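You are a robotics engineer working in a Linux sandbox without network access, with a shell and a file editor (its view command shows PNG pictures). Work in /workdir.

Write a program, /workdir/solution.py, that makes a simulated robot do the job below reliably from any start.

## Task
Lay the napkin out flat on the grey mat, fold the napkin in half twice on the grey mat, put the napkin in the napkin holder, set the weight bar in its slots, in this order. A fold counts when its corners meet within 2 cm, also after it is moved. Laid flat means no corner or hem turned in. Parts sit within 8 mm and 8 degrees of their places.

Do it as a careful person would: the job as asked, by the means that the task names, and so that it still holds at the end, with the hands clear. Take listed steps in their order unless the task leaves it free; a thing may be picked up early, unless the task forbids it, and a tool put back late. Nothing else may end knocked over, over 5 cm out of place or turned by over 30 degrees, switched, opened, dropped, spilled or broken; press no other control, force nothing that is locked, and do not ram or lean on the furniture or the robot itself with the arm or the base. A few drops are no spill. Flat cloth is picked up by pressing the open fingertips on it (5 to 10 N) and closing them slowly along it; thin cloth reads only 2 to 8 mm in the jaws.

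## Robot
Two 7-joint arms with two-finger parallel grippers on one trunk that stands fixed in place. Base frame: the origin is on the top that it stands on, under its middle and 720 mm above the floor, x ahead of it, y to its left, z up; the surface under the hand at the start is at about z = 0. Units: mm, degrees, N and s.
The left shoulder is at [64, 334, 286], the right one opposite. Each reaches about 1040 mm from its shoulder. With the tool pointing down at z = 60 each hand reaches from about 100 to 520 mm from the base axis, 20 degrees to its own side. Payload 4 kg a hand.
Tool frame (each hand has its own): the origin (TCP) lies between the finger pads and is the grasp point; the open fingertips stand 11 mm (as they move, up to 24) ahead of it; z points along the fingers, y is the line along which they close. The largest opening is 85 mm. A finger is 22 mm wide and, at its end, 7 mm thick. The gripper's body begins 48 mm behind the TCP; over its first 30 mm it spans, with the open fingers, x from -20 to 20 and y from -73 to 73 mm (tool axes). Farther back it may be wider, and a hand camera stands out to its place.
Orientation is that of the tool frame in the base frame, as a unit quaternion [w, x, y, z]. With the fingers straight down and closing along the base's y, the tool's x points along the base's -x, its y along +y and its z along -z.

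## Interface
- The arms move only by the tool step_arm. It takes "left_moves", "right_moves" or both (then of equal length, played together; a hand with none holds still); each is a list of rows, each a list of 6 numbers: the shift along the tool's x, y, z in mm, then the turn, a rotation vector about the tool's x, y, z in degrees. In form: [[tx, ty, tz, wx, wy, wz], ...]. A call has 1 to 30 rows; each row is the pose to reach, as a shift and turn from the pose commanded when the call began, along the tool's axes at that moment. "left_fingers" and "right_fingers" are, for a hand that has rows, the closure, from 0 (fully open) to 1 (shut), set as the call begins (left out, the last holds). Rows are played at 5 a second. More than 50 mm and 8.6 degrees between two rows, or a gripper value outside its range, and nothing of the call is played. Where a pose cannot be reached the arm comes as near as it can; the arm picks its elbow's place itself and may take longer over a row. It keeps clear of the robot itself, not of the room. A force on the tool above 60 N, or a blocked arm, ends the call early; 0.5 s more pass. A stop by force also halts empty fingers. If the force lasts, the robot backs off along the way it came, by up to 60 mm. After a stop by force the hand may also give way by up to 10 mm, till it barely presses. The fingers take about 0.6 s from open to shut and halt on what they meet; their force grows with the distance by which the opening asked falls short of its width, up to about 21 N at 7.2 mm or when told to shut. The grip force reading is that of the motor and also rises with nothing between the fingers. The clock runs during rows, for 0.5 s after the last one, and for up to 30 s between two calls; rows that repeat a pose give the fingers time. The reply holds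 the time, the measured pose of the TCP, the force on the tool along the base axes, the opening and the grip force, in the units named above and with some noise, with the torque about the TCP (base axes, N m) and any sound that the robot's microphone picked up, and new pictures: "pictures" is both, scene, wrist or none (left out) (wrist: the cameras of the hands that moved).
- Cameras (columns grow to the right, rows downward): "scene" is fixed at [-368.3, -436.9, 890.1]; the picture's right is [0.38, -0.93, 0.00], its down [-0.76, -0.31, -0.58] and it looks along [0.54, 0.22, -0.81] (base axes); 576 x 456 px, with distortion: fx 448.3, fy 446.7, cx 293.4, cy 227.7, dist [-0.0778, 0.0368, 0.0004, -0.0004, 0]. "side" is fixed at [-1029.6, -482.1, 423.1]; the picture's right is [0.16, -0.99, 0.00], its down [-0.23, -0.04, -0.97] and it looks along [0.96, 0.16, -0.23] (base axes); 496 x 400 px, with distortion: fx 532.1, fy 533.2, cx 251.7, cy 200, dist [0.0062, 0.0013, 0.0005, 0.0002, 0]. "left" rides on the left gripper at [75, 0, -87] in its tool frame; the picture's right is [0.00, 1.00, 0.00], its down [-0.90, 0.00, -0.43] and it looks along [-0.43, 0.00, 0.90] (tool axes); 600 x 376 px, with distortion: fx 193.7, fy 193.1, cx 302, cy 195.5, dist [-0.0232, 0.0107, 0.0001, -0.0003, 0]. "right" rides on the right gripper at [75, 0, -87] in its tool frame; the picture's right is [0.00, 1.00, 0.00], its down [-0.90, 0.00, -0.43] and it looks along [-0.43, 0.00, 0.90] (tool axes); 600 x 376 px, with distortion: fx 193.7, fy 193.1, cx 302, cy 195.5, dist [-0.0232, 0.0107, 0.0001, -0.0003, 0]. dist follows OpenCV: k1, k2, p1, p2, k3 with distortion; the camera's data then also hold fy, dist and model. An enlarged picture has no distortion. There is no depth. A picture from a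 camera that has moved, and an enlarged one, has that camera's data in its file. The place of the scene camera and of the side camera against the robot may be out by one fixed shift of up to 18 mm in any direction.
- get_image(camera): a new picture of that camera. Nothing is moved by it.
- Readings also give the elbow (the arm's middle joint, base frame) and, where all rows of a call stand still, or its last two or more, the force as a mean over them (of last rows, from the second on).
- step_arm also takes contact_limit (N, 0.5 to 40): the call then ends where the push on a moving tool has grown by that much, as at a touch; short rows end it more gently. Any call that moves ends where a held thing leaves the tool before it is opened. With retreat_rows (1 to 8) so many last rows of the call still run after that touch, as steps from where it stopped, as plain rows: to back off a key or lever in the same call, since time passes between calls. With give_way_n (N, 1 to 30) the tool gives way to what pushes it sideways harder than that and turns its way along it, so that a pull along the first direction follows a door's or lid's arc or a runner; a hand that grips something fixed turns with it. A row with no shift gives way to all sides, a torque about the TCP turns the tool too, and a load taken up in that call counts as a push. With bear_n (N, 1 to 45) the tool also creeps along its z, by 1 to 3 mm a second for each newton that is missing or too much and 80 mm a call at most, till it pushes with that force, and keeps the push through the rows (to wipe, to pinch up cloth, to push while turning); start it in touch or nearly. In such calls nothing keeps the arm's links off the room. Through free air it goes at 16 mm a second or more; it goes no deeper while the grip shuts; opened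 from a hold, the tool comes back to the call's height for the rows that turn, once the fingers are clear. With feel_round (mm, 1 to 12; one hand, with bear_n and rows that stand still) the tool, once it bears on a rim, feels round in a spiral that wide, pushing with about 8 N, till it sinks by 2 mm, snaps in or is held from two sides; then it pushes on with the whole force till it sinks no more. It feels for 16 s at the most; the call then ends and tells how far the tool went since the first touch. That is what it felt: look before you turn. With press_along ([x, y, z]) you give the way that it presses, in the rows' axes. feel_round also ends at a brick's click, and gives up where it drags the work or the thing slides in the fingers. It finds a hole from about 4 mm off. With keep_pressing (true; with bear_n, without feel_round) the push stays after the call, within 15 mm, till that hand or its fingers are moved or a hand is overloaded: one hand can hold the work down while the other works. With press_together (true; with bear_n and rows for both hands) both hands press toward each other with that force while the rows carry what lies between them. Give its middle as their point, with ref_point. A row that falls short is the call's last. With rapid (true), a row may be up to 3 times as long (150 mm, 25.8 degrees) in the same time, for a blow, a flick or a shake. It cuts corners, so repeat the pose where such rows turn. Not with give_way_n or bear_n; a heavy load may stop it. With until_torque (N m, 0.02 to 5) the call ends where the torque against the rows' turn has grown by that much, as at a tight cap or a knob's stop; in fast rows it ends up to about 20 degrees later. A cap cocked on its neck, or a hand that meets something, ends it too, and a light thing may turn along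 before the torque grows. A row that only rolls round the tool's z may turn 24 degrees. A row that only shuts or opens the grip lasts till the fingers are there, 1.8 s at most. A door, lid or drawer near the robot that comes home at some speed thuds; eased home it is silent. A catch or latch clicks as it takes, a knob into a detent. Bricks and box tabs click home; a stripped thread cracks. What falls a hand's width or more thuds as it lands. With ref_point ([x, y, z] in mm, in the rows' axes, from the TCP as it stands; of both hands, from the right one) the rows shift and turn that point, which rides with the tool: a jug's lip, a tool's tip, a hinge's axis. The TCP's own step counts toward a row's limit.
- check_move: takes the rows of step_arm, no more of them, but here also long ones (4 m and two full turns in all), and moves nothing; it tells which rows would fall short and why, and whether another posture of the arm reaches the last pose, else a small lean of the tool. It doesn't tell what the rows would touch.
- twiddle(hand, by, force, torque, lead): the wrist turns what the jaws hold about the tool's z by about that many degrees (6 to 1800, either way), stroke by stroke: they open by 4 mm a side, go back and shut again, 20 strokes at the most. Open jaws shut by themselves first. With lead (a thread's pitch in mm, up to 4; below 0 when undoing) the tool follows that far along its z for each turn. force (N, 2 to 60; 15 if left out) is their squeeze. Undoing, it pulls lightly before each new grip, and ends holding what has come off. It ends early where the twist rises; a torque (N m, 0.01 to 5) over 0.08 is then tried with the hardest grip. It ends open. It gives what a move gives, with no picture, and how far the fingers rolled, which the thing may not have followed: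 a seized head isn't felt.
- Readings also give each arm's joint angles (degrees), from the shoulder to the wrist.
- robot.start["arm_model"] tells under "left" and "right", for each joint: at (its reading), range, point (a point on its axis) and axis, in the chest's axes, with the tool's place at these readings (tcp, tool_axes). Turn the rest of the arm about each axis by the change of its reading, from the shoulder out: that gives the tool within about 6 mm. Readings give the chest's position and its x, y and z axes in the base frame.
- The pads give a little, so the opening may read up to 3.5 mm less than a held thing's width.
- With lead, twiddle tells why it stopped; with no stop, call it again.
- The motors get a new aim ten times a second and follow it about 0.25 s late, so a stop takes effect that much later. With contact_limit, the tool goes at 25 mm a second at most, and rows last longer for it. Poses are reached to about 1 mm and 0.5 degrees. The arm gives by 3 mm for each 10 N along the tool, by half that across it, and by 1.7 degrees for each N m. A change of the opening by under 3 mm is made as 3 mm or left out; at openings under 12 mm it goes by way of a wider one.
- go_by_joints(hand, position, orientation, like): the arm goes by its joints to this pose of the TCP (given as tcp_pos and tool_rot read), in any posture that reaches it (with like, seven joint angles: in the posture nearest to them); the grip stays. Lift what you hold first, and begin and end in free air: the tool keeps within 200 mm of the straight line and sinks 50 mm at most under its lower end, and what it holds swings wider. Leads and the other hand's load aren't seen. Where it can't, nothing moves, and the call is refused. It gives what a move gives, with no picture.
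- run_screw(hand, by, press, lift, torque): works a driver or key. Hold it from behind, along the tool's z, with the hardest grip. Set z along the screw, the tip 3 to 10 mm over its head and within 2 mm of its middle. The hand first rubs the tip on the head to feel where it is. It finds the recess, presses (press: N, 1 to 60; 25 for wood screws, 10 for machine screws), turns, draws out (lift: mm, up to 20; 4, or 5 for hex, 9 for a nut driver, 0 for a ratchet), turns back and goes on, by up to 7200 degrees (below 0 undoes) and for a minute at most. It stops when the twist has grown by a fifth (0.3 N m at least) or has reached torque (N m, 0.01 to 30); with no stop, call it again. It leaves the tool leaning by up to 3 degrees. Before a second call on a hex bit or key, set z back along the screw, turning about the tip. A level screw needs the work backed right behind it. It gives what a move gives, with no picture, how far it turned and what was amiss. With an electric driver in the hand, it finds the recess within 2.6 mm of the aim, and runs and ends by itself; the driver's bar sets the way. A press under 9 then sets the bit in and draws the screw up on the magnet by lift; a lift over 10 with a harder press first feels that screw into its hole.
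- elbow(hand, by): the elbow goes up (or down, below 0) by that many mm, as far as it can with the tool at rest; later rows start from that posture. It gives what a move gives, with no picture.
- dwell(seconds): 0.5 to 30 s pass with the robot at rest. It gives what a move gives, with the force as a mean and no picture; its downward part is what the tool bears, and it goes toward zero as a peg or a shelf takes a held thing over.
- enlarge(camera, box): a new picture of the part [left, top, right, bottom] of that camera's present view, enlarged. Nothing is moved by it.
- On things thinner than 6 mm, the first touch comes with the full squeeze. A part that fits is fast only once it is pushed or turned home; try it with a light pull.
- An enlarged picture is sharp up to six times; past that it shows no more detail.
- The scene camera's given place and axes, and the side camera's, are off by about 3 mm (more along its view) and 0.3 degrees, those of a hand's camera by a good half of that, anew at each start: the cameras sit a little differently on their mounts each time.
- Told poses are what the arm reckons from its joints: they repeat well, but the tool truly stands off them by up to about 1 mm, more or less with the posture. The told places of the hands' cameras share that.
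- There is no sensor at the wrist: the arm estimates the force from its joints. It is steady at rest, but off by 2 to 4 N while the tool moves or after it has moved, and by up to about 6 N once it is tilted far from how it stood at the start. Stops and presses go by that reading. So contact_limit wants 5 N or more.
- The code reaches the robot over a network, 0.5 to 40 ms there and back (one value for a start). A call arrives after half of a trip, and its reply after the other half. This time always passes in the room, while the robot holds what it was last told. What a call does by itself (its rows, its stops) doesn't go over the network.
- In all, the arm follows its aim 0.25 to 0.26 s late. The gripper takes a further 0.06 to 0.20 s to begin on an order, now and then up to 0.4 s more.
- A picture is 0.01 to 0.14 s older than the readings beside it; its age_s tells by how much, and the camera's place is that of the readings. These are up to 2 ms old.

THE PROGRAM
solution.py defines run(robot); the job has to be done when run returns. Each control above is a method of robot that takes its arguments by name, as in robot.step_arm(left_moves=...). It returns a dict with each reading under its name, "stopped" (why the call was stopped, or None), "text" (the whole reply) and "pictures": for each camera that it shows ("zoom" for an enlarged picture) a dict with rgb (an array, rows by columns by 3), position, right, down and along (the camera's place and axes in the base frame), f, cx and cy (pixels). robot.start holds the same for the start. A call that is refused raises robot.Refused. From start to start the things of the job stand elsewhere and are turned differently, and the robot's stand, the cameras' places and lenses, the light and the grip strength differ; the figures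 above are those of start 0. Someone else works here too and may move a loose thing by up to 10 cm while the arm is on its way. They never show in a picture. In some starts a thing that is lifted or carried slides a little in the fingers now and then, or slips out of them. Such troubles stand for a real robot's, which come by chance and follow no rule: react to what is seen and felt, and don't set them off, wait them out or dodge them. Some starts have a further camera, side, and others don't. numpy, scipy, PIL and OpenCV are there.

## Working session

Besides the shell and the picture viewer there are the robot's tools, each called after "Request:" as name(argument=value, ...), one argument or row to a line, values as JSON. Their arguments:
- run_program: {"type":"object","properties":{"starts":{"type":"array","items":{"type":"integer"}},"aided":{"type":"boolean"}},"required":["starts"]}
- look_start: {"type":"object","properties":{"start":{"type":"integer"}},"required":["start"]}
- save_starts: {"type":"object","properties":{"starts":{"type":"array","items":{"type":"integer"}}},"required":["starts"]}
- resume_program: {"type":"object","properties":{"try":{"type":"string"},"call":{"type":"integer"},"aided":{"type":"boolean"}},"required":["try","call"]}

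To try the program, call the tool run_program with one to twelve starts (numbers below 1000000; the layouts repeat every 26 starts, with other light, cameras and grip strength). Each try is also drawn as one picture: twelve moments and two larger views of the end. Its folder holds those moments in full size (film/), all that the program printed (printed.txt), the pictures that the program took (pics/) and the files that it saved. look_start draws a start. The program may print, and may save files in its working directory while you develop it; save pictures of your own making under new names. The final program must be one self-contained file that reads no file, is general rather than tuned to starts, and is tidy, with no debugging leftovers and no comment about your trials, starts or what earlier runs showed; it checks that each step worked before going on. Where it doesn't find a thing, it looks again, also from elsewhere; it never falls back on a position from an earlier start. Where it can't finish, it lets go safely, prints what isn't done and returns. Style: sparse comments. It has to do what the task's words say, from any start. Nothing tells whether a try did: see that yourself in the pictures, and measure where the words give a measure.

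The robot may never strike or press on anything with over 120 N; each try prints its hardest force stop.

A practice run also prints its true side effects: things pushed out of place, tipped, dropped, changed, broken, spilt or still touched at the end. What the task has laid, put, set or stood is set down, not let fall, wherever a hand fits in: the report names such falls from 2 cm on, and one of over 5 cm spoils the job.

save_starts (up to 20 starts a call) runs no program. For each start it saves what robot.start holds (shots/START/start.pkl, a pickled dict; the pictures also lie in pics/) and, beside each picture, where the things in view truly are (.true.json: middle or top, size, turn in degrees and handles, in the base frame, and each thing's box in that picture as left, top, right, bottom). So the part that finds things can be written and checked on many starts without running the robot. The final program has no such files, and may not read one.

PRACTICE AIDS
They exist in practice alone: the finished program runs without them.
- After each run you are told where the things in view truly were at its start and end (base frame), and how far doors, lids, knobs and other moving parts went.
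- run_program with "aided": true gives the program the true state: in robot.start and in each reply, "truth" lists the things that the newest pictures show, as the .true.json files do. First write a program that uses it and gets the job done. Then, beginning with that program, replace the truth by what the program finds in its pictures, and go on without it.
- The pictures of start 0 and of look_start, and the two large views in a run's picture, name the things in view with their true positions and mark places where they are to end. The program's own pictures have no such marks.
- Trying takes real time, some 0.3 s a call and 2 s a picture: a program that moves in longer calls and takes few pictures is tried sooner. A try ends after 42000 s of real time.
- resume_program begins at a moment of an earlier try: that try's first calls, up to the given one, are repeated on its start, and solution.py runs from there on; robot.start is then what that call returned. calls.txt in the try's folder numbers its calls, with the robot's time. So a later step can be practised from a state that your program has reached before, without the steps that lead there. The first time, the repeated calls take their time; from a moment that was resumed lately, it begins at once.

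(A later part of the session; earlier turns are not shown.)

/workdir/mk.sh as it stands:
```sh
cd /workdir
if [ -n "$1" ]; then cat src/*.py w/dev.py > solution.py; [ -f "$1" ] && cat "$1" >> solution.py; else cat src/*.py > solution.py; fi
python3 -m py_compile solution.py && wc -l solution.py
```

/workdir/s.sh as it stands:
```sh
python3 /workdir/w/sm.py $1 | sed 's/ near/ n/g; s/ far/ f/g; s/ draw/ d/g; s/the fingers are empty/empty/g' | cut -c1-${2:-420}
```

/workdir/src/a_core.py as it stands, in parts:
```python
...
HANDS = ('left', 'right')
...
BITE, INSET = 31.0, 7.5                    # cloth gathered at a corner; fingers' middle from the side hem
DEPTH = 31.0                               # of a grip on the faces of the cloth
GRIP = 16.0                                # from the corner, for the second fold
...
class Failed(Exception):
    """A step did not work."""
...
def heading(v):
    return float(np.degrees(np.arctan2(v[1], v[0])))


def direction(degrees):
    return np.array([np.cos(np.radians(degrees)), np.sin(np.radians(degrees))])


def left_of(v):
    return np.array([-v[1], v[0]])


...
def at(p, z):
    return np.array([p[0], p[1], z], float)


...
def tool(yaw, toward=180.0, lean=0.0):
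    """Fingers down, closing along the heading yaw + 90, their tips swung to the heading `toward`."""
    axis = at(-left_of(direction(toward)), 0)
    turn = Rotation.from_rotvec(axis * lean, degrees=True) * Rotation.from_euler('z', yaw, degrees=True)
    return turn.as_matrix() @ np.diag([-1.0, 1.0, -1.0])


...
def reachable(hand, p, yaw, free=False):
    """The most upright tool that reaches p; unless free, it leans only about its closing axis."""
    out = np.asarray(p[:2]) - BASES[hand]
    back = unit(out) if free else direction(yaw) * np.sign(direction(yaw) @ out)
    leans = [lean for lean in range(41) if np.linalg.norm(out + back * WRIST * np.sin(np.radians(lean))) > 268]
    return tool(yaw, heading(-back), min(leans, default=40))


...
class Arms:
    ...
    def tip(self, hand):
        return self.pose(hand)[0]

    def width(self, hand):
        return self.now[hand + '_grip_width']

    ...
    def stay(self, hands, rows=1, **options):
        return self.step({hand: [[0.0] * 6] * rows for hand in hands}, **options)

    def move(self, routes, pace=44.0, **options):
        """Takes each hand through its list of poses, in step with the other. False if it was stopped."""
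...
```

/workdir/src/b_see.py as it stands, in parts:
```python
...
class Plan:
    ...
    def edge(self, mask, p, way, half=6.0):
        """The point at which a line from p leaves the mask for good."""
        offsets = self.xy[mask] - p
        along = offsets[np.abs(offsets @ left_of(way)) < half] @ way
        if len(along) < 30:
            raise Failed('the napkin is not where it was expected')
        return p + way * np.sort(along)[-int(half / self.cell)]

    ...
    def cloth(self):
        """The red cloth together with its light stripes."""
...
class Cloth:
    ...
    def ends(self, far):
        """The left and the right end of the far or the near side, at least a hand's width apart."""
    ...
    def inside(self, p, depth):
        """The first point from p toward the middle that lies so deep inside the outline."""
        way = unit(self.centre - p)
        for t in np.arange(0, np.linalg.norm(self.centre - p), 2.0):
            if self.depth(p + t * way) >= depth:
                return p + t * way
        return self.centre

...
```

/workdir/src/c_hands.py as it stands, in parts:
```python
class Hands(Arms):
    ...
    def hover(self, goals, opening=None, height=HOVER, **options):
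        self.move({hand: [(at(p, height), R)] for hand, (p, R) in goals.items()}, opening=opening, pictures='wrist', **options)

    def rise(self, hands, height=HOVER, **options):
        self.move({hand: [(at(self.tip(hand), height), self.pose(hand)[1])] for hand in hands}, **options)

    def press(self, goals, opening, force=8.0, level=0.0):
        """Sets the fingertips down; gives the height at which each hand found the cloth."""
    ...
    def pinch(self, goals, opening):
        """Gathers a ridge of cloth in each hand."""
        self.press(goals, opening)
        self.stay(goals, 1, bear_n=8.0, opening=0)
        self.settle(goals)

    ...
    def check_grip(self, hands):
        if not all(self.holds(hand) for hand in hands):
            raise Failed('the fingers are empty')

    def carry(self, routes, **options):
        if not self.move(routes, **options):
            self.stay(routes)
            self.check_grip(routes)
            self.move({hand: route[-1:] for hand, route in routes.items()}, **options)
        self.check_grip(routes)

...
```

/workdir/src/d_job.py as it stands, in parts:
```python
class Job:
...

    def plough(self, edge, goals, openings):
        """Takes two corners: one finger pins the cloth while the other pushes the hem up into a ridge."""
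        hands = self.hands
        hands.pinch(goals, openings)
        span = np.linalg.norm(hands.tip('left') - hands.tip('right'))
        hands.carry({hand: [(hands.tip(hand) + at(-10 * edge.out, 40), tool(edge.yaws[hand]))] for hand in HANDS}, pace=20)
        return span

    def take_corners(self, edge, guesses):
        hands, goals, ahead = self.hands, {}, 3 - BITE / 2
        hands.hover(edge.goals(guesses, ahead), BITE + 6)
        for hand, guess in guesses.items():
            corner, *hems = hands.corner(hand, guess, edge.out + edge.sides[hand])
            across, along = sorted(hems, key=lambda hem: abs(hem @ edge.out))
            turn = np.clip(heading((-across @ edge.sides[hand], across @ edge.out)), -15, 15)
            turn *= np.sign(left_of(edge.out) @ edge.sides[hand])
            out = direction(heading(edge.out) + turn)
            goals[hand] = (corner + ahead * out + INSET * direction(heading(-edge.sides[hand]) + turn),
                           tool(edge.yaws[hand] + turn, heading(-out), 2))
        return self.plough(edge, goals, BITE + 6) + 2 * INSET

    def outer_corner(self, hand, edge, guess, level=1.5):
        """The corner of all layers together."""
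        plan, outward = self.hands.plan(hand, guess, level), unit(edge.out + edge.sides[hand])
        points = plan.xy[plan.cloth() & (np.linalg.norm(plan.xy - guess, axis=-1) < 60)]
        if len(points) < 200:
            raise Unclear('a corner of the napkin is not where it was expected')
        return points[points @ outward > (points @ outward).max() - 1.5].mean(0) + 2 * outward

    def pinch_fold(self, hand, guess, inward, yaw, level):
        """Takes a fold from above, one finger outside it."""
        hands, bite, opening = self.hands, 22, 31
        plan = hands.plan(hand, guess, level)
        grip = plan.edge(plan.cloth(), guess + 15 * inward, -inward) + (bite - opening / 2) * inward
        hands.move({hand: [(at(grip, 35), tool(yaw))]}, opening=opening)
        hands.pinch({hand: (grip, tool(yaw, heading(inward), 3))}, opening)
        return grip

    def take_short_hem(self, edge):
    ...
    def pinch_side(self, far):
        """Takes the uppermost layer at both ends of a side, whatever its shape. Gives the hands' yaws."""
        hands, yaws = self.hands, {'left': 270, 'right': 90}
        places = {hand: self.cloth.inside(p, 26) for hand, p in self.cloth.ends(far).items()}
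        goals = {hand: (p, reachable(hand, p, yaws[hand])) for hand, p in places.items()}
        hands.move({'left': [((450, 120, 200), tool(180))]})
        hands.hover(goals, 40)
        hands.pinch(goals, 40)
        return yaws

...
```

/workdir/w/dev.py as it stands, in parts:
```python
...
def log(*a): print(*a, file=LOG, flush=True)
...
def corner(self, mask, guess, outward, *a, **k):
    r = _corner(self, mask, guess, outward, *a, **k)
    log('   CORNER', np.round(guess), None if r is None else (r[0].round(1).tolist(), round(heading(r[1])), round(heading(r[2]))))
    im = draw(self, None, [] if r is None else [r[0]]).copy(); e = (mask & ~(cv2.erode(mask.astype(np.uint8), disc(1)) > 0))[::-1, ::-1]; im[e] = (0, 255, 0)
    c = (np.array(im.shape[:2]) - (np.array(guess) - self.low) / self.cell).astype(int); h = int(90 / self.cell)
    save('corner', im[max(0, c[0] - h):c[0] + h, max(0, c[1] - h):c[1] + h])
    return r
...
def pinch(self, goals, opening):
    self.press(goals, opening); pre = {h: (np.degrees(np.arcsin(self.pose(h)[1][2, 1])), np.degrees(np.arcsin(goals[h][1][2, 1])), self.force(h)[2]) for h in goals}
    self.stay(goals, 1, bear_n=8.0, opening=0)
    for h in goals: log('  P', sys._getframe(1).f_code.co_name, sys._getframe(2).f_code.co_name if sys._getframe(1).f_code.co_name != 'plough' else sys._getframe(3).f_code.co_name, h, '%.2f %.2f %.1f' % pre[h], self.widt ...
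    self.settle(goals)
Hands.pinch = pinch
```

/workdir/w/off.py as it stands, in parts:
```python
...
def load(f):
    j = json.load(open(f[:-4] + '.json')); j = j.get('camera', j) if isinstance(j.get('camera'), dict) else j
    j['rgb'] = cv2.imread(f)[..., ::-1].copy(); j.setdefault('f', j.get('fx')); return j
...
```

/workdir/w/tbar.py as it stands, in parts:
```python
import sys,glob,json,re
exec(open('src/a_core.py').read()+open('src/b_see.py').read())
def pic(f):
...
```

```bash
cd /workdir && for d in runs/159_* runs/161_* runs/158_*; do awk -v d=$d '/^press/ {l=$0} /P plough first_fold left/ {print d, $NF, "::", substr(l,30,175)}' $d/log.txt; done | sed 's/runs.//' | cut -c1-200 | head -50; grep -h -A3 -i '"name": "grey' shots/0/pics/*scene.true.json | head; python3 -c "
import json,glob
for f in sorted(glob.glob('shots/0/**/*scene*.true.json',recursive=True))[:1]:
    j=json.load(open(f)); print(str(j)[:1500])"
```

```text
161_start0 2.1 :: l[414,84,-1] F[0,0,8] w37.3 r[400,-277,-1] F[1,0,6] w36.8 | [[52,98,1],[38,-278,1],[412,-283,1],[426,90,4]] 0.98 5.0
161_start1 1.4 :: l[412,91,0] F[0,2,9] w37.1 r[402,-270,-1] F[-3,0,6] w36.7 | [[53,93,1],[43,-278,1],[416,-282,1],[425,95,4]] 0.99 4.0
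161_start10 0.0 :: l[415,87,-1] F[-1,-1,7] w37.3 r[400,-274,0] F[-1,0,8] w38.1 | [[51,94,1],[40,-276,1],[414,-281,1],[425,95,1]] 0.99 5.0
161_start10 1.9 :: l[409,93,-1] F[1,0,8] w37.3 r[405,-266,-1] F[-1,-2,9] w37.5 | [[51,94,1],[43,-275,1],[416,-273,1],[419,98,1]] 0.97 7.0
161_start11 0.0 :: l[414,86,-1] F[-2,0,8] w38.1 r[402,-276,0] F[-1,-1,6] w37.4 | [[51,92,1],[40,-282,1],[413,-282,1],[423,93,1]] 0.98 4.0
161_start11 1.8 :: l[418,91,-1] F[-1,2,11] w38.1 r[420,-269,-1] F[-1,-1,9] w37.1 | [[62,92,1],[59,-283,1],[432,-276,1],[428,89,1]] 0.97 11.0
161_start12 2.0 :: l[417,89,-1] F[0,2,8] w38.0 r[403,-275,-1] F[-1,-1,6] w37.6 | [[56,96,1],[43,-275,1],[416,-283,1],[429,94,2]] 0.98 5.0
161_start3 2.0 :: l[417,85,-1] F[-1,1,8] w37.6 r[400,-274,0] F[1,1,7] w36.8 | [[55,97,1],[41,-275,1],[412,-281,1],[428,94,1]] 0.98 5.0
161_start4 2.0 :: l[411,88,0] F[0,1,7] w37.6 r[400,-275,-1] F[-1,0,7] w38.0 | [[52,92,1],[41,-278,1],[414,-284,1],[424,94,3]] 0.99 5.0
{"time_s": 0.0, "things": [{"name": "napkin", "centre": [184.0, -89.0, 10.0], "corners": [[99.0, 96.0, 8.0], [20.0, -163.0, 1.0], [190.0, -290.0, 2.0], [357.0, 31.0, 1.0]], "top_z": 45.0, "own_corners": [[99.0, 96.0, 8.0], [20.0, -163.0, 1.0], [156.0, -241.0, 4.0], [326.0, 29.0, 2.0]], "lies_open": 0.57, "box": [159, 163, 298, 289]}, {"name": "grey mat", "top": [182.0, -180.0, 0.0], "size": [520.0, 460.0], "yaw": -90.0}, {"name": "napkin holder", "top": [100.0, -580.0, 4.0], "size": [228.0, 228.0], "yaw": -90.0}, {"name": "weight bar", "centre": [299.0, -519.0, 17.0], "size": [256.0, 28.0, 34.0], "yaw": -112.0, "tilt": 0, "foot_top_z": [0.0, 34.0], "box": [381, 207, 477, 279]}]}
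{'time_s': 0.0, 'things': [{'name': 'napkin', 'centre': [184.0, -89.0, 10.0], 'corners': [[99.0, 96.0, 8.0], [20.0, -163.0, 1.0], [190.0, -290.0, 2.0], [357.0, 31.0, 1.0]], 'top_z': 45.0, 'own_corners': [[99.0, 96.0, 8.0], [20.0, -163.0, 1.0], [156.0, -241.0, 4.0], [326.0, 29.0, 2.0]], 'lies_open': 0.57, 'box': [159, 163, 298, 289]}, {'name': 'grey mat', 'top': [182.0, -180.0, 0.0], 'size': [520.0, 460.0], 'yaw': -90.0}, {'name': 'napkin holder', 'top': [100.0, -580.0, 4.0], 'size': [228.0, 228.0], 'yaw': -90.0}, {'name': 'weight bar', 'centre': [299.0, -519.0, 17.0], 'size': [256.0, 28.0, 34.0], 'yaw': -112.0, 'tilt': 0, 'foot_top_z': [0.0, 34.0], 'box': [381, 207, 477, 279]}]}
```

```bash
cd /workdir && cp -r src w/src_161 && python3 - <<'E'
import re
p='src/c_hands.py'; s=open(p).read()
s=s.replace('''        self.press(goals, opening)
        self.stay(goals, 1, bear_n=8.0, opening=0)
        self.settle(goals)

    def settle(self, hands):
        """A ridge that wedges the fingers settles when they let go and shut again."""
        for opening in (24, 32, 40):
            wedged = [hand for hand in hands if self.width(hand) > 5.5]
            if wedged:
                self.stay(wedged, 1, opening=opening)
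                self.stay(wedged, 1, opening=0)
        self.check_grip(hands)
''','''        self.press(goals, opening)
        self.stay(goals, 1, bear_n=8.0, opening=0)
        self.settle(goals)

    def settle(self, hands):
        """A ridge that wedges the fingers settles when they let go and shut again."""
        for opening in (24, 32, 40):
            wedged = [hand for hand in hands if self.width(hand) > 5.5]
            if wedged:
                self.stay(wedged, 1, opening=opening)
                self.stay(wedged, 1, opening=0)

    def gather(self, hands, aim):
        """Pinches till each hand has a firm grip. For the hands that lack one, aim gives goals and an opening."""
        for attempt in range(4):
            goals, opening = aim(hands, attempt)
            self.pinch(goals, opening)
            hands = [hand for hand in hands if self.width(hand) < FIRM]
            if not hands:
                return
            self.stay(hands, 1, opening=opening)
            self.rise(hands, 30)
        raise Failed('the fingers got no grip on the napkin')
''')
s=s.replace('''"""Gathers a ridge of cloth in each hand."""''','''"""Pushes up a ridge of cloth in each hand."""''')
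open(p,'w').write(s)

p='src/a_core.py'; s=open(p).read()
s=s.replace('''DEPTH = 31.0 ''','''FIRM = 1.3                                 # least opening read with a ridge of cloth in the fingers
DEPTH = 31.0 ''')
open(p,'w').write(s)

p='src/d_job.py'; s=open(p).read()
a=s.index('    def plough('); b=s.index('    def outer_corner(')
s=s[:a]+'''    def take_corners(self, edge, guesses):
        """At each corner one finger pins the cloth while the other pushes the hem up. Gives the hem's length."""
        hands, corners = self.hands, dict(guesses)

        def aim(lacking, attempt):
            bite, inset, tilt = BITE + 1 + attempt, INSET + 1.5 * attempt, 2 + 0.4 * attempt
            goals, ahead = {}, 3 - bite / 2
            hands.hover(edge.goals({hand: corners[hand] for hand in lacking}, ahead), bite + 6)
            for hand in lacking:
                corners[hand], *hems = hands.corner(hand, corners[hand], edge.out + edge.sides[hand])
                across = min(hems, key=lambda hem: abs(hem @ edge.out))
                turn = np.clip(heading((-across @ edge.sides[hand], across @ edge.out)), -15, 15)
                turn *= np.sign(left_of(edge.out) @ edge.sides[hand])
                out = direction(heading(edge.out) + turn)
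                goals[hand] = (corners[hand] + ahead * out + inset * direction(heading(-edge.sides[hand]) + turn),
                               tool(edge.yaws[hand] + turn, heading(-out), tilt))
            return goals, bite + 6
        hands.gather(HANDS, aim)
        span = np.linalg.norm(hands.tip('left') - hands.tip('right'))
        hands.carry({hand: [(hands.tip(hand) + at(-10 * edge.out, 40), tool(edge.yaws[hand]))] for hand in HANDS}, pace=20)
        return span + 2 * INSET

'''+s[b:]
s=s.replace('''        hands.pinch({hand: (grip, tool(yaw, heading(inward), 3))}, opening)
        return grip''','''        hands.pinch({hand: (grip, tool(yaw, heading(inward), 3))}, opening)
        hands.check_grip([hand])
        return grip''')
s=s.replace('''        places = {hand: self.cloth.inside(p, 26) for hand, p in self.cloth.ends(far).items()}
        goals = {hand: (p, reachable(hand, p, yaws[hand])) for hand, p in places.items()}
        hands.move({'left': [((450, 120, 200), tool(180))]})
        hands.hover(goals, 40)
        hands.pinch(goals, 40)
        return yaws''','''        ends = self.cloth.ends(far)

        def aim(lacking, attempt):
            places = {hand: self.cloth.inside(ends[hand], 26 + 5 * attempt) for hand in lacking}
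            goals = {hand: (p, reachable(hand, p, yaws[hand])) for hand, p in places.items()}
            hands.hover(goals, 40 + 5 * attempt)
            return goals, 40 + 5 * attempt
        hands.move({'left': [((450, 120, 200), tool(180))]})
        hands.gather(HANDS, aim)
        return yaws''')
s=s.replace('''heading(inward), 3))}, opening)
        hands.carry({'right': [(at(grip - 10''','''heading(inward), 3))}, opening)
        hands.check_grip(['right'])
        hands.carry({'right': [(at(grip - 10''')
open(p,'w').write(s)

p='w/dev.py'; s=open(p).read()
s=s.replace("""log('  P', sys._getframe(1).f_code.co_name, sys._getframe(2).f_code.co_name if sys._getframe(1).f_code.co_name != 'plough' else sys._getframe(3).f_code.co_name, h, '%.2f %.2f %.1f' % pre[h], self.width(h))""",
"""log('  P', sys._getframe(2).f_code.co_name, sys._getframe(3).f_code.co_name, h, '%.2f %.2f %.1f' % pre[h], self.width(h))
    if any(self.width(h) < FIRM for h in goals): log('  X weak', ''.join(h[0] for h in goals if self.width(h) < FIRM))""")
open(p,'w').write(s)
E
sh mk.sh dev; cat w/sm.py
```

```text
1300 solution.py
import sys,re,glob,json,numpy as np
f=lambda v:str(np.round(v).astype(int).tolist()).replace(' ','')
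for d in sorted(glob.glob('runs/%s_start*'%sys.argv[1]),key=lambda s:int(s.split('start')[1])):
    try: L=open(d+'/log.txt').read().split('\n')
    except Exception: print(d,'no log'); continue
    out=[];tray=False
    for l in L:
        if 'TRAY' in l: tray=True
        m=re.search(r'TRUE folds (\d).*?top ([\d.]+) mid (\[.*?\]).*spread ([\d.]+) (\[.*)',l)
        if m:
            c=np.array(json.loads(m[5]),float)
            if m[1]=='1': out.append('F1 R%s L%s'%(f(c[2]-c[1]),f(c[3]-c[0])))
            if m[1]=='2': out.append(('TR' if tray else 'F2')+' %s s%.0f'%(f(c[1:]-c[0]),float(m[4]))+(' @'+f(json.loads(m[3])[:2]) if tray else ''))
            if m[1]=='0': out.append(re.search(r'open ([\d.]+)',l)[1].lstrip('0'))
            tray=False
        m=re.search(r'  S held +c1-tip (\S+) c2-c1 (\S+) c1-c0 \S+ c3-c0 (\S+) w (\S+ \S+)',l)
        if m: out.append('H %s %s w%s'%(m[1],m[2],m[4]))
        if 'LETGO' in l: out.append('!'+l[9:45])
        if '  X ' in l: out.append(l[4:])
    print(d.split('start')[1]+':',' '.join(out))
```

Request:
run_program(
  starts=[52,53,54,55,56,57,58,59,60,61,62,63],
  aided=true,
)

```text
start 52: the program ran to its end; ended at 427 s after 239 calls; force stops 0; side effects: none; picture: runs/162_start52/film.png
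truly, at the start (base frame, mm): napkin middle [184.0, -89.0, 10.0], its own corners [[99.0, 96.0, 8.0], [20.0, -163.0, 1.0], [156.0, -241.0, 4.0], [326.0, 29.0, 2.0]], 57% lying open; grey mat top [182.0, -180.0, 0.0], turned -90.0 degrees; napkin holder top [100.0, -580.0, 4.0], turned -90.0 degrees; weight bar middle [299.0, -519.0, 17.0], turned -112.0 degrees
truly, at the end (base frame, mm): napkin middle [99.0, -581.0, 8.0], its own corners [[189.0, -670.0, 5.0], [187.0, -664.0, 10.0], [195.0, -665.0, 9.0], [190.0, -677.0, 5.0]], 27% lying open; grey mat top [182.0, -180.0, 0.0], turned -90.0 degrees; napkin holder top [100.0, -577.0, 4.0], turned -90.0 degrees; weight bar middle [94.0, -583.0, 47.0], turned -87.0 degrees; napkin holder middle [100.0, -577.0, 21.0], turned -90.0 degrees; fittings case leaflet middle [404.0, -480.0, -172.0], turned -90.0 degrees
the weight bar is not in the fingers
the weight bar is not in the fingers
the weight bar is not in the fingers
the weight bar is not in the fingers
the weight bar is not in the fingers
the weight bar is not in the fingers

start 53: the program ran to its end; ended at 295 s after 152 calls; force stops 0; side effects: none; picture: runs/162_start53/film.png
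truly, at the start (base frame, mm): napkin middle [239.0, -159.0, 11.0], its own corners [[129.0, 10.0, 8.0], [87.0, -256.0, 1.0], [210.0, -273.0, 13.0], [341.0, -21.0, 1.0]], 53% lying open; grey mat top [182.0, -180.0, 0.0], turned -90.0 degrees; napkin holder top [100.0, -580.0, 4.0], turned -90.0 degrees; weight bar middle [267.0, -630.0, 17.0], turned 90.0 degrees; napkin holder middle [100.0, -580.0, 21.0], turned -90.0 degrees
truly, at the end (base frame, mm): napkin middle [105.0, -576.0, 8.0], its own corners [[200.0, -661.0, 5.0], [197.0, -655.0, 11.0], [202.0, -658.0, 11.0], [203.0, -665.0, 5.0]], 26% lying open; grey mat top [182.0, -180.0, 0.0], turned -90.0 degrees; napkin holder top [100.0, -580.0, 4.0], turned -90.0 degrees; weight bar middle [100.0, -583.0, 35.0], turned 90.0 degrees; napkin holder middle [100.0, -580.0, 21.0], turned -90.0 degrees

start 54: the program ran to its end; ended at 306 s after 152 calls; force stops 0; side effects: none; picture: runs/162_start54/film.png
truly, at the start (base frame, mm): napkin middle [209.0, -63.0, 10.0], its own corners [[65.0, 79.0, 1.0], [72.0, -196.0, 1.0], [211.0, -198.0, 12.0], [352.0, 112.0, 24.0]], 56% lying open; grey mat top [182.0, -180.0, 0.0], turned -90.0 degrees; napkin holder top [100.0, -580.0, 4.0], turned -90.0 degrees; weight bar middle [273.0, -563.0, 17.0], turned -83.0 degrees; napkin holder middle [100.0, -580.0, 21.0], turned -90.0 degrees
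truly, at the end (base frame, mm): napkin middle [90.0, -576.0, 8.0], its own corners [[188.0, -652.0, 5.0], [179.0, -682.0, 5.0], [184.0, -656.0, 5.0], [185.0, -640.0, 6.0]], 28% lying open; grey mat top [182.0, -180.0, 0.0], turned -90.0 degrees; napkin holder top [100.0, -580.0, 4.0], turned -90.0 degrees; weight bar middle [99.0, -578.0, 35.0], turned -90.0 degrees; napkin holder middle [100.0, -580.0, 21.0], turned -90.0 degrees

start 55: the program ran to its end; ended at 291 s after 154 calls; force stops 0; side effects: none; picture: runs/162_start55/film.png
truly, at the start (base frame, mm): napkin middle [221.0, -142.0, 11.0], its own corners [[81.0, -4.0, 1.0], [103.0, -277.0, 1.0], [221.0, -274.0, 2.0], [278.0, 8.0, 2.0]], 53% lying open; grey mat top [182.0, -180.0, 0.0], turned -90.0 degrees; napkin holder top [100.0, -580.0, 4.0], turned -90.0 degrees; weight bar middle [293.0, -529.0, 17.0], turned -82.0 degrees; napkin holder middle [100.0, -580.0, 21.0], turned -90.0 degrees
truly, at the end (base frame, mm): napkin middle [101.0, -582.0, 8.0], its own corners [[193.0, -669.0, 5.0], [189.0, -667.0, 11.0], [192.0, -669.0, 10.0], [196.0, -675.0, 5.0]], 26% lying open; grey mat top [182.0, -180.0, 0.0], turned -90.0 degrees; napkin holder top [100.0, -580.0, 4.0], turned -90.0 degrees; weight bar middle [99.0, -581.0, 35.0], turned -90.0 degrees; napkin holder middle [100.0, -580.0, 21.0], turned -90.0 degrees

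start 56: the program ran to its end; ended at 422 s after 224 calls; force stops 0; side effects: none; picture: runs/162_start56/film.png
truly, at the start (base frame, mm): napkin middle [215.0, -120.0, 10.0], its own corners [[74.0, 35.0, 1.0], [73.0, -244.0, 1.0], [212.0, -250.0, 13.0], [299.0, 17.0, 2.0]], 57% lying open; grey mat top [182.0, -180.0, 0.0], turned -90.0 degrees; napkin holder top [100.0, -580.0, 4.0], turned -90.0 degrees; weight bar middle [283.0, -641.0, 17.0], turned 79.0 degrees; napkin holder middle [100.0, -580.0, 21.0], turned -90.0 degrees
truly, at the end (base frame, mm): napkin middle [105.0, -579.0, 9.0], its own corners [[194.0, -670.0, 5.0], [193.0, -662.0, 11.0], [193.0, -665.0, 11.0], [199.0, -671.0, 7.0]], 26% lying open; grey mat top [182.0, -180.0, 0.0], turned -90.0 degrees; napkin holder top [94.0, -586.0, 4.0], turned -91.0 degrees; weight bar middle [106.0, -580.0, 45.0], turned 83.0 degrees; fittings case leaflet middle [404.0, -480.0, -172.0], turned -90.0 degrees; display turntable leaflet middle [604.0, -180.0, -172.0], turned -90.0 degrees; napkin holder middle [94.0, -586.0, 21.0], turned -91.0 degrees
the weight bar is not where it was expected
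the weight bar is not where it was expected
the weight bar is not where it was expected
the weight bar is not where it was expected
the weight bar is not where it was expected
the weight bar is not where it was expected

start 57: the program ran to its end; ended at 301 s after 152 calls; force stops 0; side effects: none; picture: runs/162_start57/film.png
truly, at the start (base frame, mm): napkin middle [235.0, -65.0, 12.0], its own corners [[85.0, 71.0, 14.0], [97.0, -201.0, 1.0], [256.0, -192.0, 2.0], [367.0, 108.0, 3.0]], 56% lying open; grey mat top [182.0, -130.0, 0.0], turned -90.0 degrees; napkin holder top [100.0, -530.0, 4.0], turned -90.0 degrees; weight bar middle [296.0, -474.0, 17.0], turned -77.0 degrees; napkin holder middle [100.0, -530.0, 21.0], turned -90.0 degrees
truly, at the end (base frame, mm): napkin middle [102.0, -525.0, 8.0], its own corners [[200.0, -604.0, 5.0], [197.0, -603.0, 10.0], [202.0, -605.0, 9.0], [204.0, -609.0, 5.0]], 26% lying open; grey mat top [182.0, -130.0, 0.0], turned -90.0 degrees; napkin holder top [100.0, -530.0, 4.0], turned -90.0 degrees; weight bar middle [99.0, -531.0, 35.0], turned -90.0 degrees; napkin holder middle [100.0, -530.0, 21.0], turned -90.0 degrees

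start 58: the program ran to its end; ended at 356 s after 177 calls; force stops 0; side effects: none; picture: runs/162_start58/film.png
truly, at the start (base frame, mm): napkin middle [223.0, -140.0, 10.0], its own corners [[77.0, 4.0, 1.0], [87.0, -268.0, 1.0], [228.0, -286.0, 1.0], [293.0, 24.0, 1.0]], 55% lying open; grey mat top [182.0, -180.0, 0.0], turned -90.0 degrees; napkin holder top [100.0, -580.0, 4.0], turned -90.0 degrees; weight bar middle [298.0, -495.0, 17.0], turned -94.0 degrees
truly, at the end (base frame, mm): napkin middle [83.0, -592.0, 8.0], its own corners [[164.0, -684.0, 5.0], [159.0, -690.0, 10.0], [164.0, -693.0, 9.0], [161.0, -693.0, 5.0]], 26% lying open; grey mat top [182.0, -180.0, 0.0], turned -90.0 degrees; napkin holder top [100.0, -580.0, 4.0], turned -90.0 degrees; weight bar middle [600.0, -571.0, 17.0], turned 91.0 degrees; display turntable leaflet middle [604.0, -180.0, -172.0], turned -90.0 degrees; fittings case leaflet middle [404.0, -480.0, -172.0], turned -90.0 degrees
the weight bar is not in the fingers
the weight bar is not where it was expected
the weight bar is not where it was expected
the weight bar is not where it was expected
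the weight bar is not where it was expected
the weight bar is not where it was expected

start 59: the program ran to its end; ended at 390 s after 205 calls; force stops 0; side effects: none; picture: runs/162_start59/film.png
truly, at the start (base frame, mm): napkin middle [267.0, -108.0, 11.0], its own corners [[80.0, -24.0, 1.0], [197.0, -272.0, 1.0], [341.0, -230.0, 4.0], [317.0, 104.0, 4.0]], 58% lying open; grey mat top [182.0, -180.0, 0.0], turned -90.0 degrees; napkin holder top [100.0, -580.0, 4.0], turned -90.0 degrees; weight bar middle [271.0, -450.0, 17.0], turned -79.0 degrees
truly, at the end (base frame, mm): napkin middle [85.0, -594.0, 8.0], its own corners [[166.0, -686.0, 5.0], [165.0, -690.0, 8.0], [168.0, -695.0, 7.0], [166.0, -693.0, 6.0]], 26% lying open; grey mat top [182.0, -180.0, 0.0], turned -90.0 degrees; napkin holder top [100.0, -581.0, 4.0], turned -90.0 degrees; weight bar middle [123.0, -586.0, 26.0], turned -105.0 degrees; fittings case leaflet middle [404.0, -480.0, -172.0], turned -90.0 degrees; display turntable leaflet middle [604.0, -180.0, -172.0], turned -90.0 degrees
the weight bar is not in the fingers
the weight bar is not where it was expected
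the weight bar is not where it was expected
the weight bar is not where it was expected
the weight bar is not where it was expected
the weight bar is not where it was expected

start 60: the program ran to its end; ended at 321 s after 171 calls; force stops 0; side effects: none; picture: runs/162_start60/film.png
truly, at the start (base frame, mm): napkin middle [208.0, -118.0, 11.0], its own corners [[108.0, 52.0, 1.0], [57.0, -217.0, 1.0], [187.0, -249.0, 6.0], [298.0, 14.0, 1.0]], 52% lying open; grey mat top [182.0, -180.0, 0.0], turned -90.0 degrees; napkin holder top [100.0, -580.0, 4.0], turned -90.0 degrees; weight bar middle [275.0, -477.0, 17.0], turned -91.0 degrees
truly, at the end (base frame, mm): napkin middle [86.0, -593.0, 8.0], its own corners [[170.0, -681.0, 5.0], [164.0, -693.0, 8.0], [169.0, -689.0, 10.0], [168.0, -692.0, 5.0]], 26% lying open; grey mat top [182.0, -180.0, 0.0], turned -90.0 degrees; napkin holder top [100.0, -580.0, 4.0], turned -90.0 degrees; weight bar middle [659.0, -541.0, 17.0], turned 93.0 degrees; napkin holder middle [100.0, -580.0, 21.0], turned -90.0 degrees
the weight bar is not in the fingers
an arm could not reach its place
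an arm could not reach its place
an arm could not reach its place
an arm could not reach its place
an arm could not reach its place

start 61: the program ran to its end; ended at 312 s after 161 calls; force stops 0; side effects: none; picture: runs/162_start61/film.png
truly, at the start (base frame, mm): napkin middle [263.0, -126.0, 12.0], its own corners [[169.0, 49.0, 1.0], [106.0, -214.0, 1.0], [229.0, -245.0, 19.0], [394.0, 11.0, 32.0]], 51% lying open; grey mat top [182.0, -180.0, 0.0], turned -90.0 degrees; napkin holder top [100.0, -580.0, 4.0], turned -90.0 degrees; weight bar middle [274.0, -534.0, 17.0], turned -89.0 degrees; napkin holder middle [100.0, -580.0, 21.0], turned -90.0 degrees
truly, at the end (base frame, mm): napkin middle [88.0, -592.0, 8.0], its own corners [[170.0, -683.0, 5.0], [163.0, -693.0, 12.0], [167.0, -694.0, 12.0], [168.0, -693.0, 5.0]], 27% lying open; grey mat top [182.0, -180.0, 0.0], turned -90.0 degrees; napkin holder top [100.0, -580.0, 4.0], turned -90.0 degrees; weight bar middle [101.0, -582.0, 35.0], turned -90.0 degrees; napkin holder middle [100.0, -580.0, 21.0], turned -90.0 degrees

start 62: the program ran to its end; ended at 333 s after 170 calls; force stops 0; side effects: none; picture: runs/162_start62/film.png
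truly, at the start (base frame, mm): napkin middle [213.0, -107.0, 10.0], its own corners [[58.0, 20.0, 1.0], [100.0, -248.0, 1.0], [217.0, -226.0, 25.0], [264.0, 46.0, 2.0]], 54% lying open; grey mat top [182.0, -180.0, 0.0], turned -90.0 degrees; napkin holder top [100.0, -580.0, 4.0], turned -90.0 degrees; weight bar middle [275.0, -670.0, 17.0], turned 80.0 degrees; napkin holder middle [100.0, -580.0, 21.0], turned -90.0 degrees
truly, at the end (base frame, mm): napkin middle [104.0, -571.0, 8.0], its own corners [[200.0, -653.0, 5.0], [198.0, -650.0, 9.0], [202.0, -654.0, 9.0], [205.0, -659.0, 5.0]], 27% lying open; grey mat top [182.0, -180.0, 0.0], turned -90.0 degrees; napkin holder top [100.0, -580.0, 4.0], turned -90.0 degrees; weight bar middle [100.0, -578.0, 35.0], turned 90.0 degrees; napkin holder middle [100.0, -580.0, 21.0], turned -90.0 degrees
the weight bar is not in the fingers

start 63: the program ran to its end; ended at 296 s after 154 calls; force stops 0; side effects: none; picture: runs/162_start63/film.png
truly, at the start (base frame, mm): napkin middle [199.0, -152.0, 10.0], its own corners [[139.0, 38.0, 1.0], [30.0, -213.0, 1.0], [144.0, -271.0, 18.0], [402.0, -52.0, 21.0]], 54% lying open; grey mat top [182.0, -180.0, 0.0], turned -90.0 degrees; napkin holder top [100.0, -580.0, 4.0], turned -90.0 degrees; weight bar middle [298.0, -572.0, 17.0], turned -77.0 degrees; napkin holder middle [100.0, -580.0, 21.0], turned -90.0 degrees
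truly, at the end (base frame, mm): napkin middle [97.0, -574.0, 8.0], its own corners [[195.0, -656.0, 6.0], [191.0, -649.0, 11.0], [196.0, -652.0, 10.0], [195.0, -665.0, 5.0]], 27% lying open; grey mat top [182.0, -180.0, 0.0], turned -90.0 degrees; napkin holder top [100.0, -580.0, 4.0], turned -90.0 degrees; weight bar middle [100.0, -581.0, 35.0], turned -90.0 degrees; napkin holder middle [100.0, -580.0, 21.0], turned -90.0 degrees
```

```bash
cd /workdir; sh s.sh 162 520; grep -h "LOCATE \(BAR\|KNOB\)" runs/162_start5[2-6]/log.txt | head -70 | cut -c10-60 | paste - - | head -40
```

```text
52: .57 .57 d .83 n 1.0 .98 .98 F1 R[5,4,-1] L[7,0,-2] H [20,-20,17] [-5,-3,5] w2.0 2.0 F2 [[3,-4,6],[0,5,4],[8,-1,0]] s11 trail [233,0] TR [[-16,0,5],[0,5,5],[1,-6,0]] s19 @[95,-584] TR [[-5,3,5],[5,6,5],[0,-7,0]] s15 @[99,-584] TR [[-2,6,5],[5,5,4],[0,-7,0]] s14 @[99,-583] BAR False [94.0,-583.0,47.0] -87.0 6 hold [1.5,6.5] !the weight bar is not in the fingers !the weight bar is not in the fingers !the weight bar is not in the fingers !the weight bar is not in the fingers !the weight bar is not in the fingers !t
53: .53 .53 d .77 n 1.0 .98 .98 F1 R[7,6,-1] L[4,5,0] H [19,-19,18] [-1,0,1] w2.0 2.0 F2 [[3,-6,14],[2,-4,9],[3,4,0]] s17 trail [228,5] TR [[-13,2,7],[1,3,7],[3,-4,0]] s18 @[104,-576] TR [[-3,6,6],[2,3,6],[3,-4,0]] s13 @[105,-576] BAR True [100.0,-583.0,35.0] 90.0 0 hold [0.3,3.1]
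54: .56 .56 d .7 n 1.0 .97 .99 F1 R[44,-8,0] L[-13,2,-1] H [-2,-20,-8] [17,-6,31] w2.1 2.1 F2 [[28,-17,3],[0,6,2],[-12,0,1]] s44 trail [234,8] TR [[-30,-36,0],[-4,-4,2],[-3,12,1]] s55 @[87,-576] TR [[-9,-30,0],[-4,-4,0],[-3,12,1]] s42 @[90,-576] BAR True [99.0,-578.0,35.0] -90.0 0 hold [3.1,-2.5]
55: .53 .53 d .77 n 1.0 .99 .98 F1 R[14,9,-3] L[4,7,0] H [18,-19,17] [-1,0,1] w1.9 1.9 F2 [[1,-1,7],[-1,2,7],[6,4,0]] s10 trail [230,-2] TR [[-15,-1,7],[-2,1,7],[3,-6,0]] s20 @[100,-582] TR [[-4,2,6],[-1,0,5],[3,-6,0]] s12 @[101,-582] BAR True [99.0,-581.0,35.0] -90.0 0 hold [0.3,1.5]
56: .57 .57 d .82 n 1.0 .97 .97 F1 R[5,7,0] L[0,6,2] H [7,-20,19] [9,5,-3] w1.9 1.9 F2 [[-10,-8,8],[-4,-8,7],[0,4,2]] s17 trail [235,8] TR [[-30,2,6],[-6,6,11],[5,0,3]] s35 @[105,-576] TR [[-28,2,6],[-6,7,11],[5,0,3]] s33 @[105,-576] TR [[-28,2,6],[-6,7,11],[5,0,3]] s33 @[105,-576] TR [[0,8,6],[0,5,6],[5,0,2]] s10 @[110,-576] BAR False [106.0,-580.0,45.0] 83.0 40 hold [-2.1,-6.9] !the weight bar is not where it was e !the weight bar is not where it was e !the weight bar is not where it was e !the weight bar is not 
57: .56 .56 d .75 n 1.0 .97 .98 F1 R[8,6,-2] L[4,5,-1] H [23,-16,15] [-3,-3,4] w1.9 1.9 F2 [[5,-5,8],[3,3,7],[5,4,0]] s12 trail [233,1] TR [[-17,-6,4],[0,-1,5],[4,-5,0]] s21 @[100,-525] TR [[-3,1,5],[2,-1,4],[4,-5,0]] s10 @[102,-525] BAR True [99.0,-531.0,35.0] -90.0 0 hold [1.1,0.7]
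58: .55 !the weight bar is not in the fingers .55 .55 d .79 n 1.0 .98 .98 F1 R[8,5,-2] L[7,4,-2] H [20,-17,16] [-1,-1,1] w2.0 2.0 F2 [[4,0,6],[5,10,6],[8,2,0]] s13 trail [243,-5] TR [[-16,-8,5],[-1,-9,6],[-3,-9,0]] s19 @[82,-591] TR [[-5,-6,5],[0,-9,4],[-3,-9,0]] s10 @[83,-592] !the weight bar is not where it was e !the weight bar is not where it was e !the weight bar is not where it was e !the weight bar is not where it was e !the weight bar is not where it was e
59: .58 .58 d .88 n 1.0 .99 .99 F1 R[10,6,-2] L[5,2,0] H [17,-22,20] [0,1,1] w1.9 1.9 F2 [[4,-2,5],[6,9,3],[5,2,1]] s11 trail [240,0] TR [[-18,-8,4],[-2,-9,5],[-1,-8,0]] s20 @[83,-593] TR [[-5,-6,3],[3,-9,2],[0,-8,1]] s10 @[85,-593] TR [[-1,-5,3],[3,-9,2],[0,-8,1]] s10 @[86,-593] !the weight bar is not in the fingers !the weight bar is not where it was e !the weight bar is not where it was e !the weight bar is not where it was e !the weight bar is not where it was e !the weight bar is not where it was e
60: .52 .52 d .76 n 1.0 .98 .98 F1 R[6,3,-2] L[9,1,-2] H [18,-17,15] [-2,-3,5] w1.9 1.9 F2 [[6,-1,2],[2,8,2],[9,1,0]] s10 trail [242,-3] TR [[-17,-12,5],[-3,-8,7],[-2,-11,0]] s21 @[84,-593] TR [[-6,-12,3],[-1,-8,5],[-2,-11,0]] s14 @[86,-593] !the weight bar is not in the fingers !an arm could not reach its place !an arm could not reach its place !an arm could not reach its place !an arm could not reach its place !an arm could not reach its place
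61: .51 .51 d .77 n 1.0 .98 .99 F1 R[9,5,-2] L[6,6,-2] H [22,-19,18] [-1,-1,2] w1.9 1.9 F2 [[4,0,7],[8,9,5],[8,3,1]] s13 trail [243,-2] TR [[-17,-10,5],[-3,-11,7],[-2,-10,0]] s20 @[87,-592] TR [[-17,-10,6],[-3,-11,7],[-2,-10,0]] s21 @[87,-592] TR [[-7,-10,7],[-3,-11,7],[-2,-10,0]] s14 @[88,-592] BAR True [101.0,-582.0,35.0] -90.0 0 hold [-1.7,2.3]
62: .54 !the weight bar is not in the fingers .54 .54 d .79 n 1.0 .97 .98 F1 R[10,7,-2] L[4,6,0] H [17,-18,16] [1,-1,2] w2.0 2.0 F2 [[1,-3,10],[3,-2,7],[5,5,0]] s13 trail [228,5] TR [[-15,-3,5],[1,-1,5],[4,-6,0]] s20 @[103,-572] TR [[-4,2,5],[1,-1,4],[5,-6,0]] s13 @[104,-572] TR [[-2,3,4],[2,-1,4],[5,-6,0]] s12 @[104,-571] BAR True [100.0,-578.0,35.0] 90.0 0 hold [-0.5,-1.7]
63: .54 .54 d .82 n 1.0 .97 .98 F1 R[8,5,-1] L[8,0,-2] H [16,-18,16] [0,0,0] w2.0 2.0 F2 [[1,-8,10],[3,-10,6],[8,0,0]] s15 trail [234,1] TR [[-8,5,6],[1,4,5],[0,-9,0]] s17 @[96,-574] TR [[-4,7,5],[1,4,4],[0,-9,-1]] s18 @[97,-574] BAR True [100.0,-581.0,35.0] -90.0 0 hold [3.5,1.1]
 BAR z10 score 0.24 [ 299.9 -521.3] 67.75	 BAR z10 score 0.24 [ 298.9 -523.5] 68.25
 BAR z10 score 0.25 [ 604.3 -569.7] 89.50	 BAR z10 score 0.25 [ 598.5 -567.5] 269.50
 BAR z24 score 0.31 [ 307.6 -589.2] 90.00	 BAR z10 score 0.13 [ 203.9 -588.1] 91.00
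 BAR z10 score 0.15 [ 213.7 -585.1] 90.50	 BAR z10 score 0.13 [ 203.9 -588.1] 91.00
 BAR z10 score 0.15 [ 213.7 -585.1] 90.50	 BAR z10 score 0.13 [ 203.9 -586.9] 91.25
 BAR z10 score 0.15 [ 213.7 -585.1] 90.50	 BAR z10 score 0.13 [ 203.9 -587.3] 90.50
 BAR z10 score 0.16 [ 214.5 -584.7] 90.50	 BAR z10 score 0.13 [ 203.9 -588.1] 91.00
 BAR z10 score 0.16 [ 214.5 -585.1] 90.50	 BAR z10 score 0.13 [ 204.7 -588.1] 90.50
 BAR z10 score 0.15 [ 213.7 -585.1] 90.50	 BAR z10 score 0.25 [ 270.3 -630.9] 90.00
 BAR z10 score 0.31 [ 268.1 -632.7] 90.00	 BAR z10 score 0.26 [ 601.9 -571.7] 89.50
 BAR z10 score 0.28 [ 600.9 -569.5] 269.75	 BAR z24 score 0.31 [ 310.  -581.2] 89.00
 KNOB z52 score 0.50 [  99.2 -586.4] 0.00	 BAR z10 score 0.22 [ 271.9 -565.3] 96.50
 BAR z10 score 0.27 [ 270.9 -561.5] 96.50	 BAR z10 score 0.18 [ 597.9 -571.7] 90.00
 BAR z10 score 0.20 [ 599.7 -570.7] 270.00	 BAR z24 score 0.29 [ 306.8 -577.6] 90.25
 KNOB z52 score 0.53 [  98.  -576.4] 0.00	 BAR z10 score 0.23 [ 297.1 -530.9] 97.25
 BAR z10 score 0.25 [ 294.1 -529.9] 97.25	 BAR z10 score 0.19 [ 611.1 -572.9] 81.00
 BAR z10 score 0.24 [ 610.9 -571.9] 260.75	 BAR z24 score 0.30 [ 311.6 -583.2] 90.25
 KNOB z52 score 0.50 [ 101.6 -582.4] 0.00	 BAR z10 score 0.27 [ 281.1 -644.9] 79.00
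 BAR z10 score 0.29 [ 280.1 -639.9] 79.00	 BAR z10 score 0.17 [ 596.3 -571.7] 90.25
 BAR z10 score 0.19 [ 600.5 -569.9] 270.25	 BAR z24 score 0.22 [ 300.4 -571.2] 99.75
 BAR z10 score 0.14 [ 418.7 -311.7] 99.75	 BAR z10 score 0.07 [ 410.9 -305.1] 89.75
 BAR z10 score 0.13 [ 303.5 -299.3] 141.50	 BAR z10 score 0.04 [ 342.5 -259.5] 134.75
 BAR z10 score 0.14 [ 417.9 -313.7] 100.25	 BAR z10 score 0.08 [ 410.9 -304.7] 89.75
 BAR z10 score 0.12 [ 417.9 -327.3] 99.75	 BAR z10 score 0.06 [ 410.9 -306.3] 89.75
 BAR z10 score 0.13 [ 417.1 -314.9] 99.50	 BAR z10 score 0.06 [ 410.9 -305.1] 90.00
 BAR z10 score 0.12 [ 419.9 -346.9] 96.50	 BAR z10 score 0.06 [ 410.9 -307.1] 90.00
```

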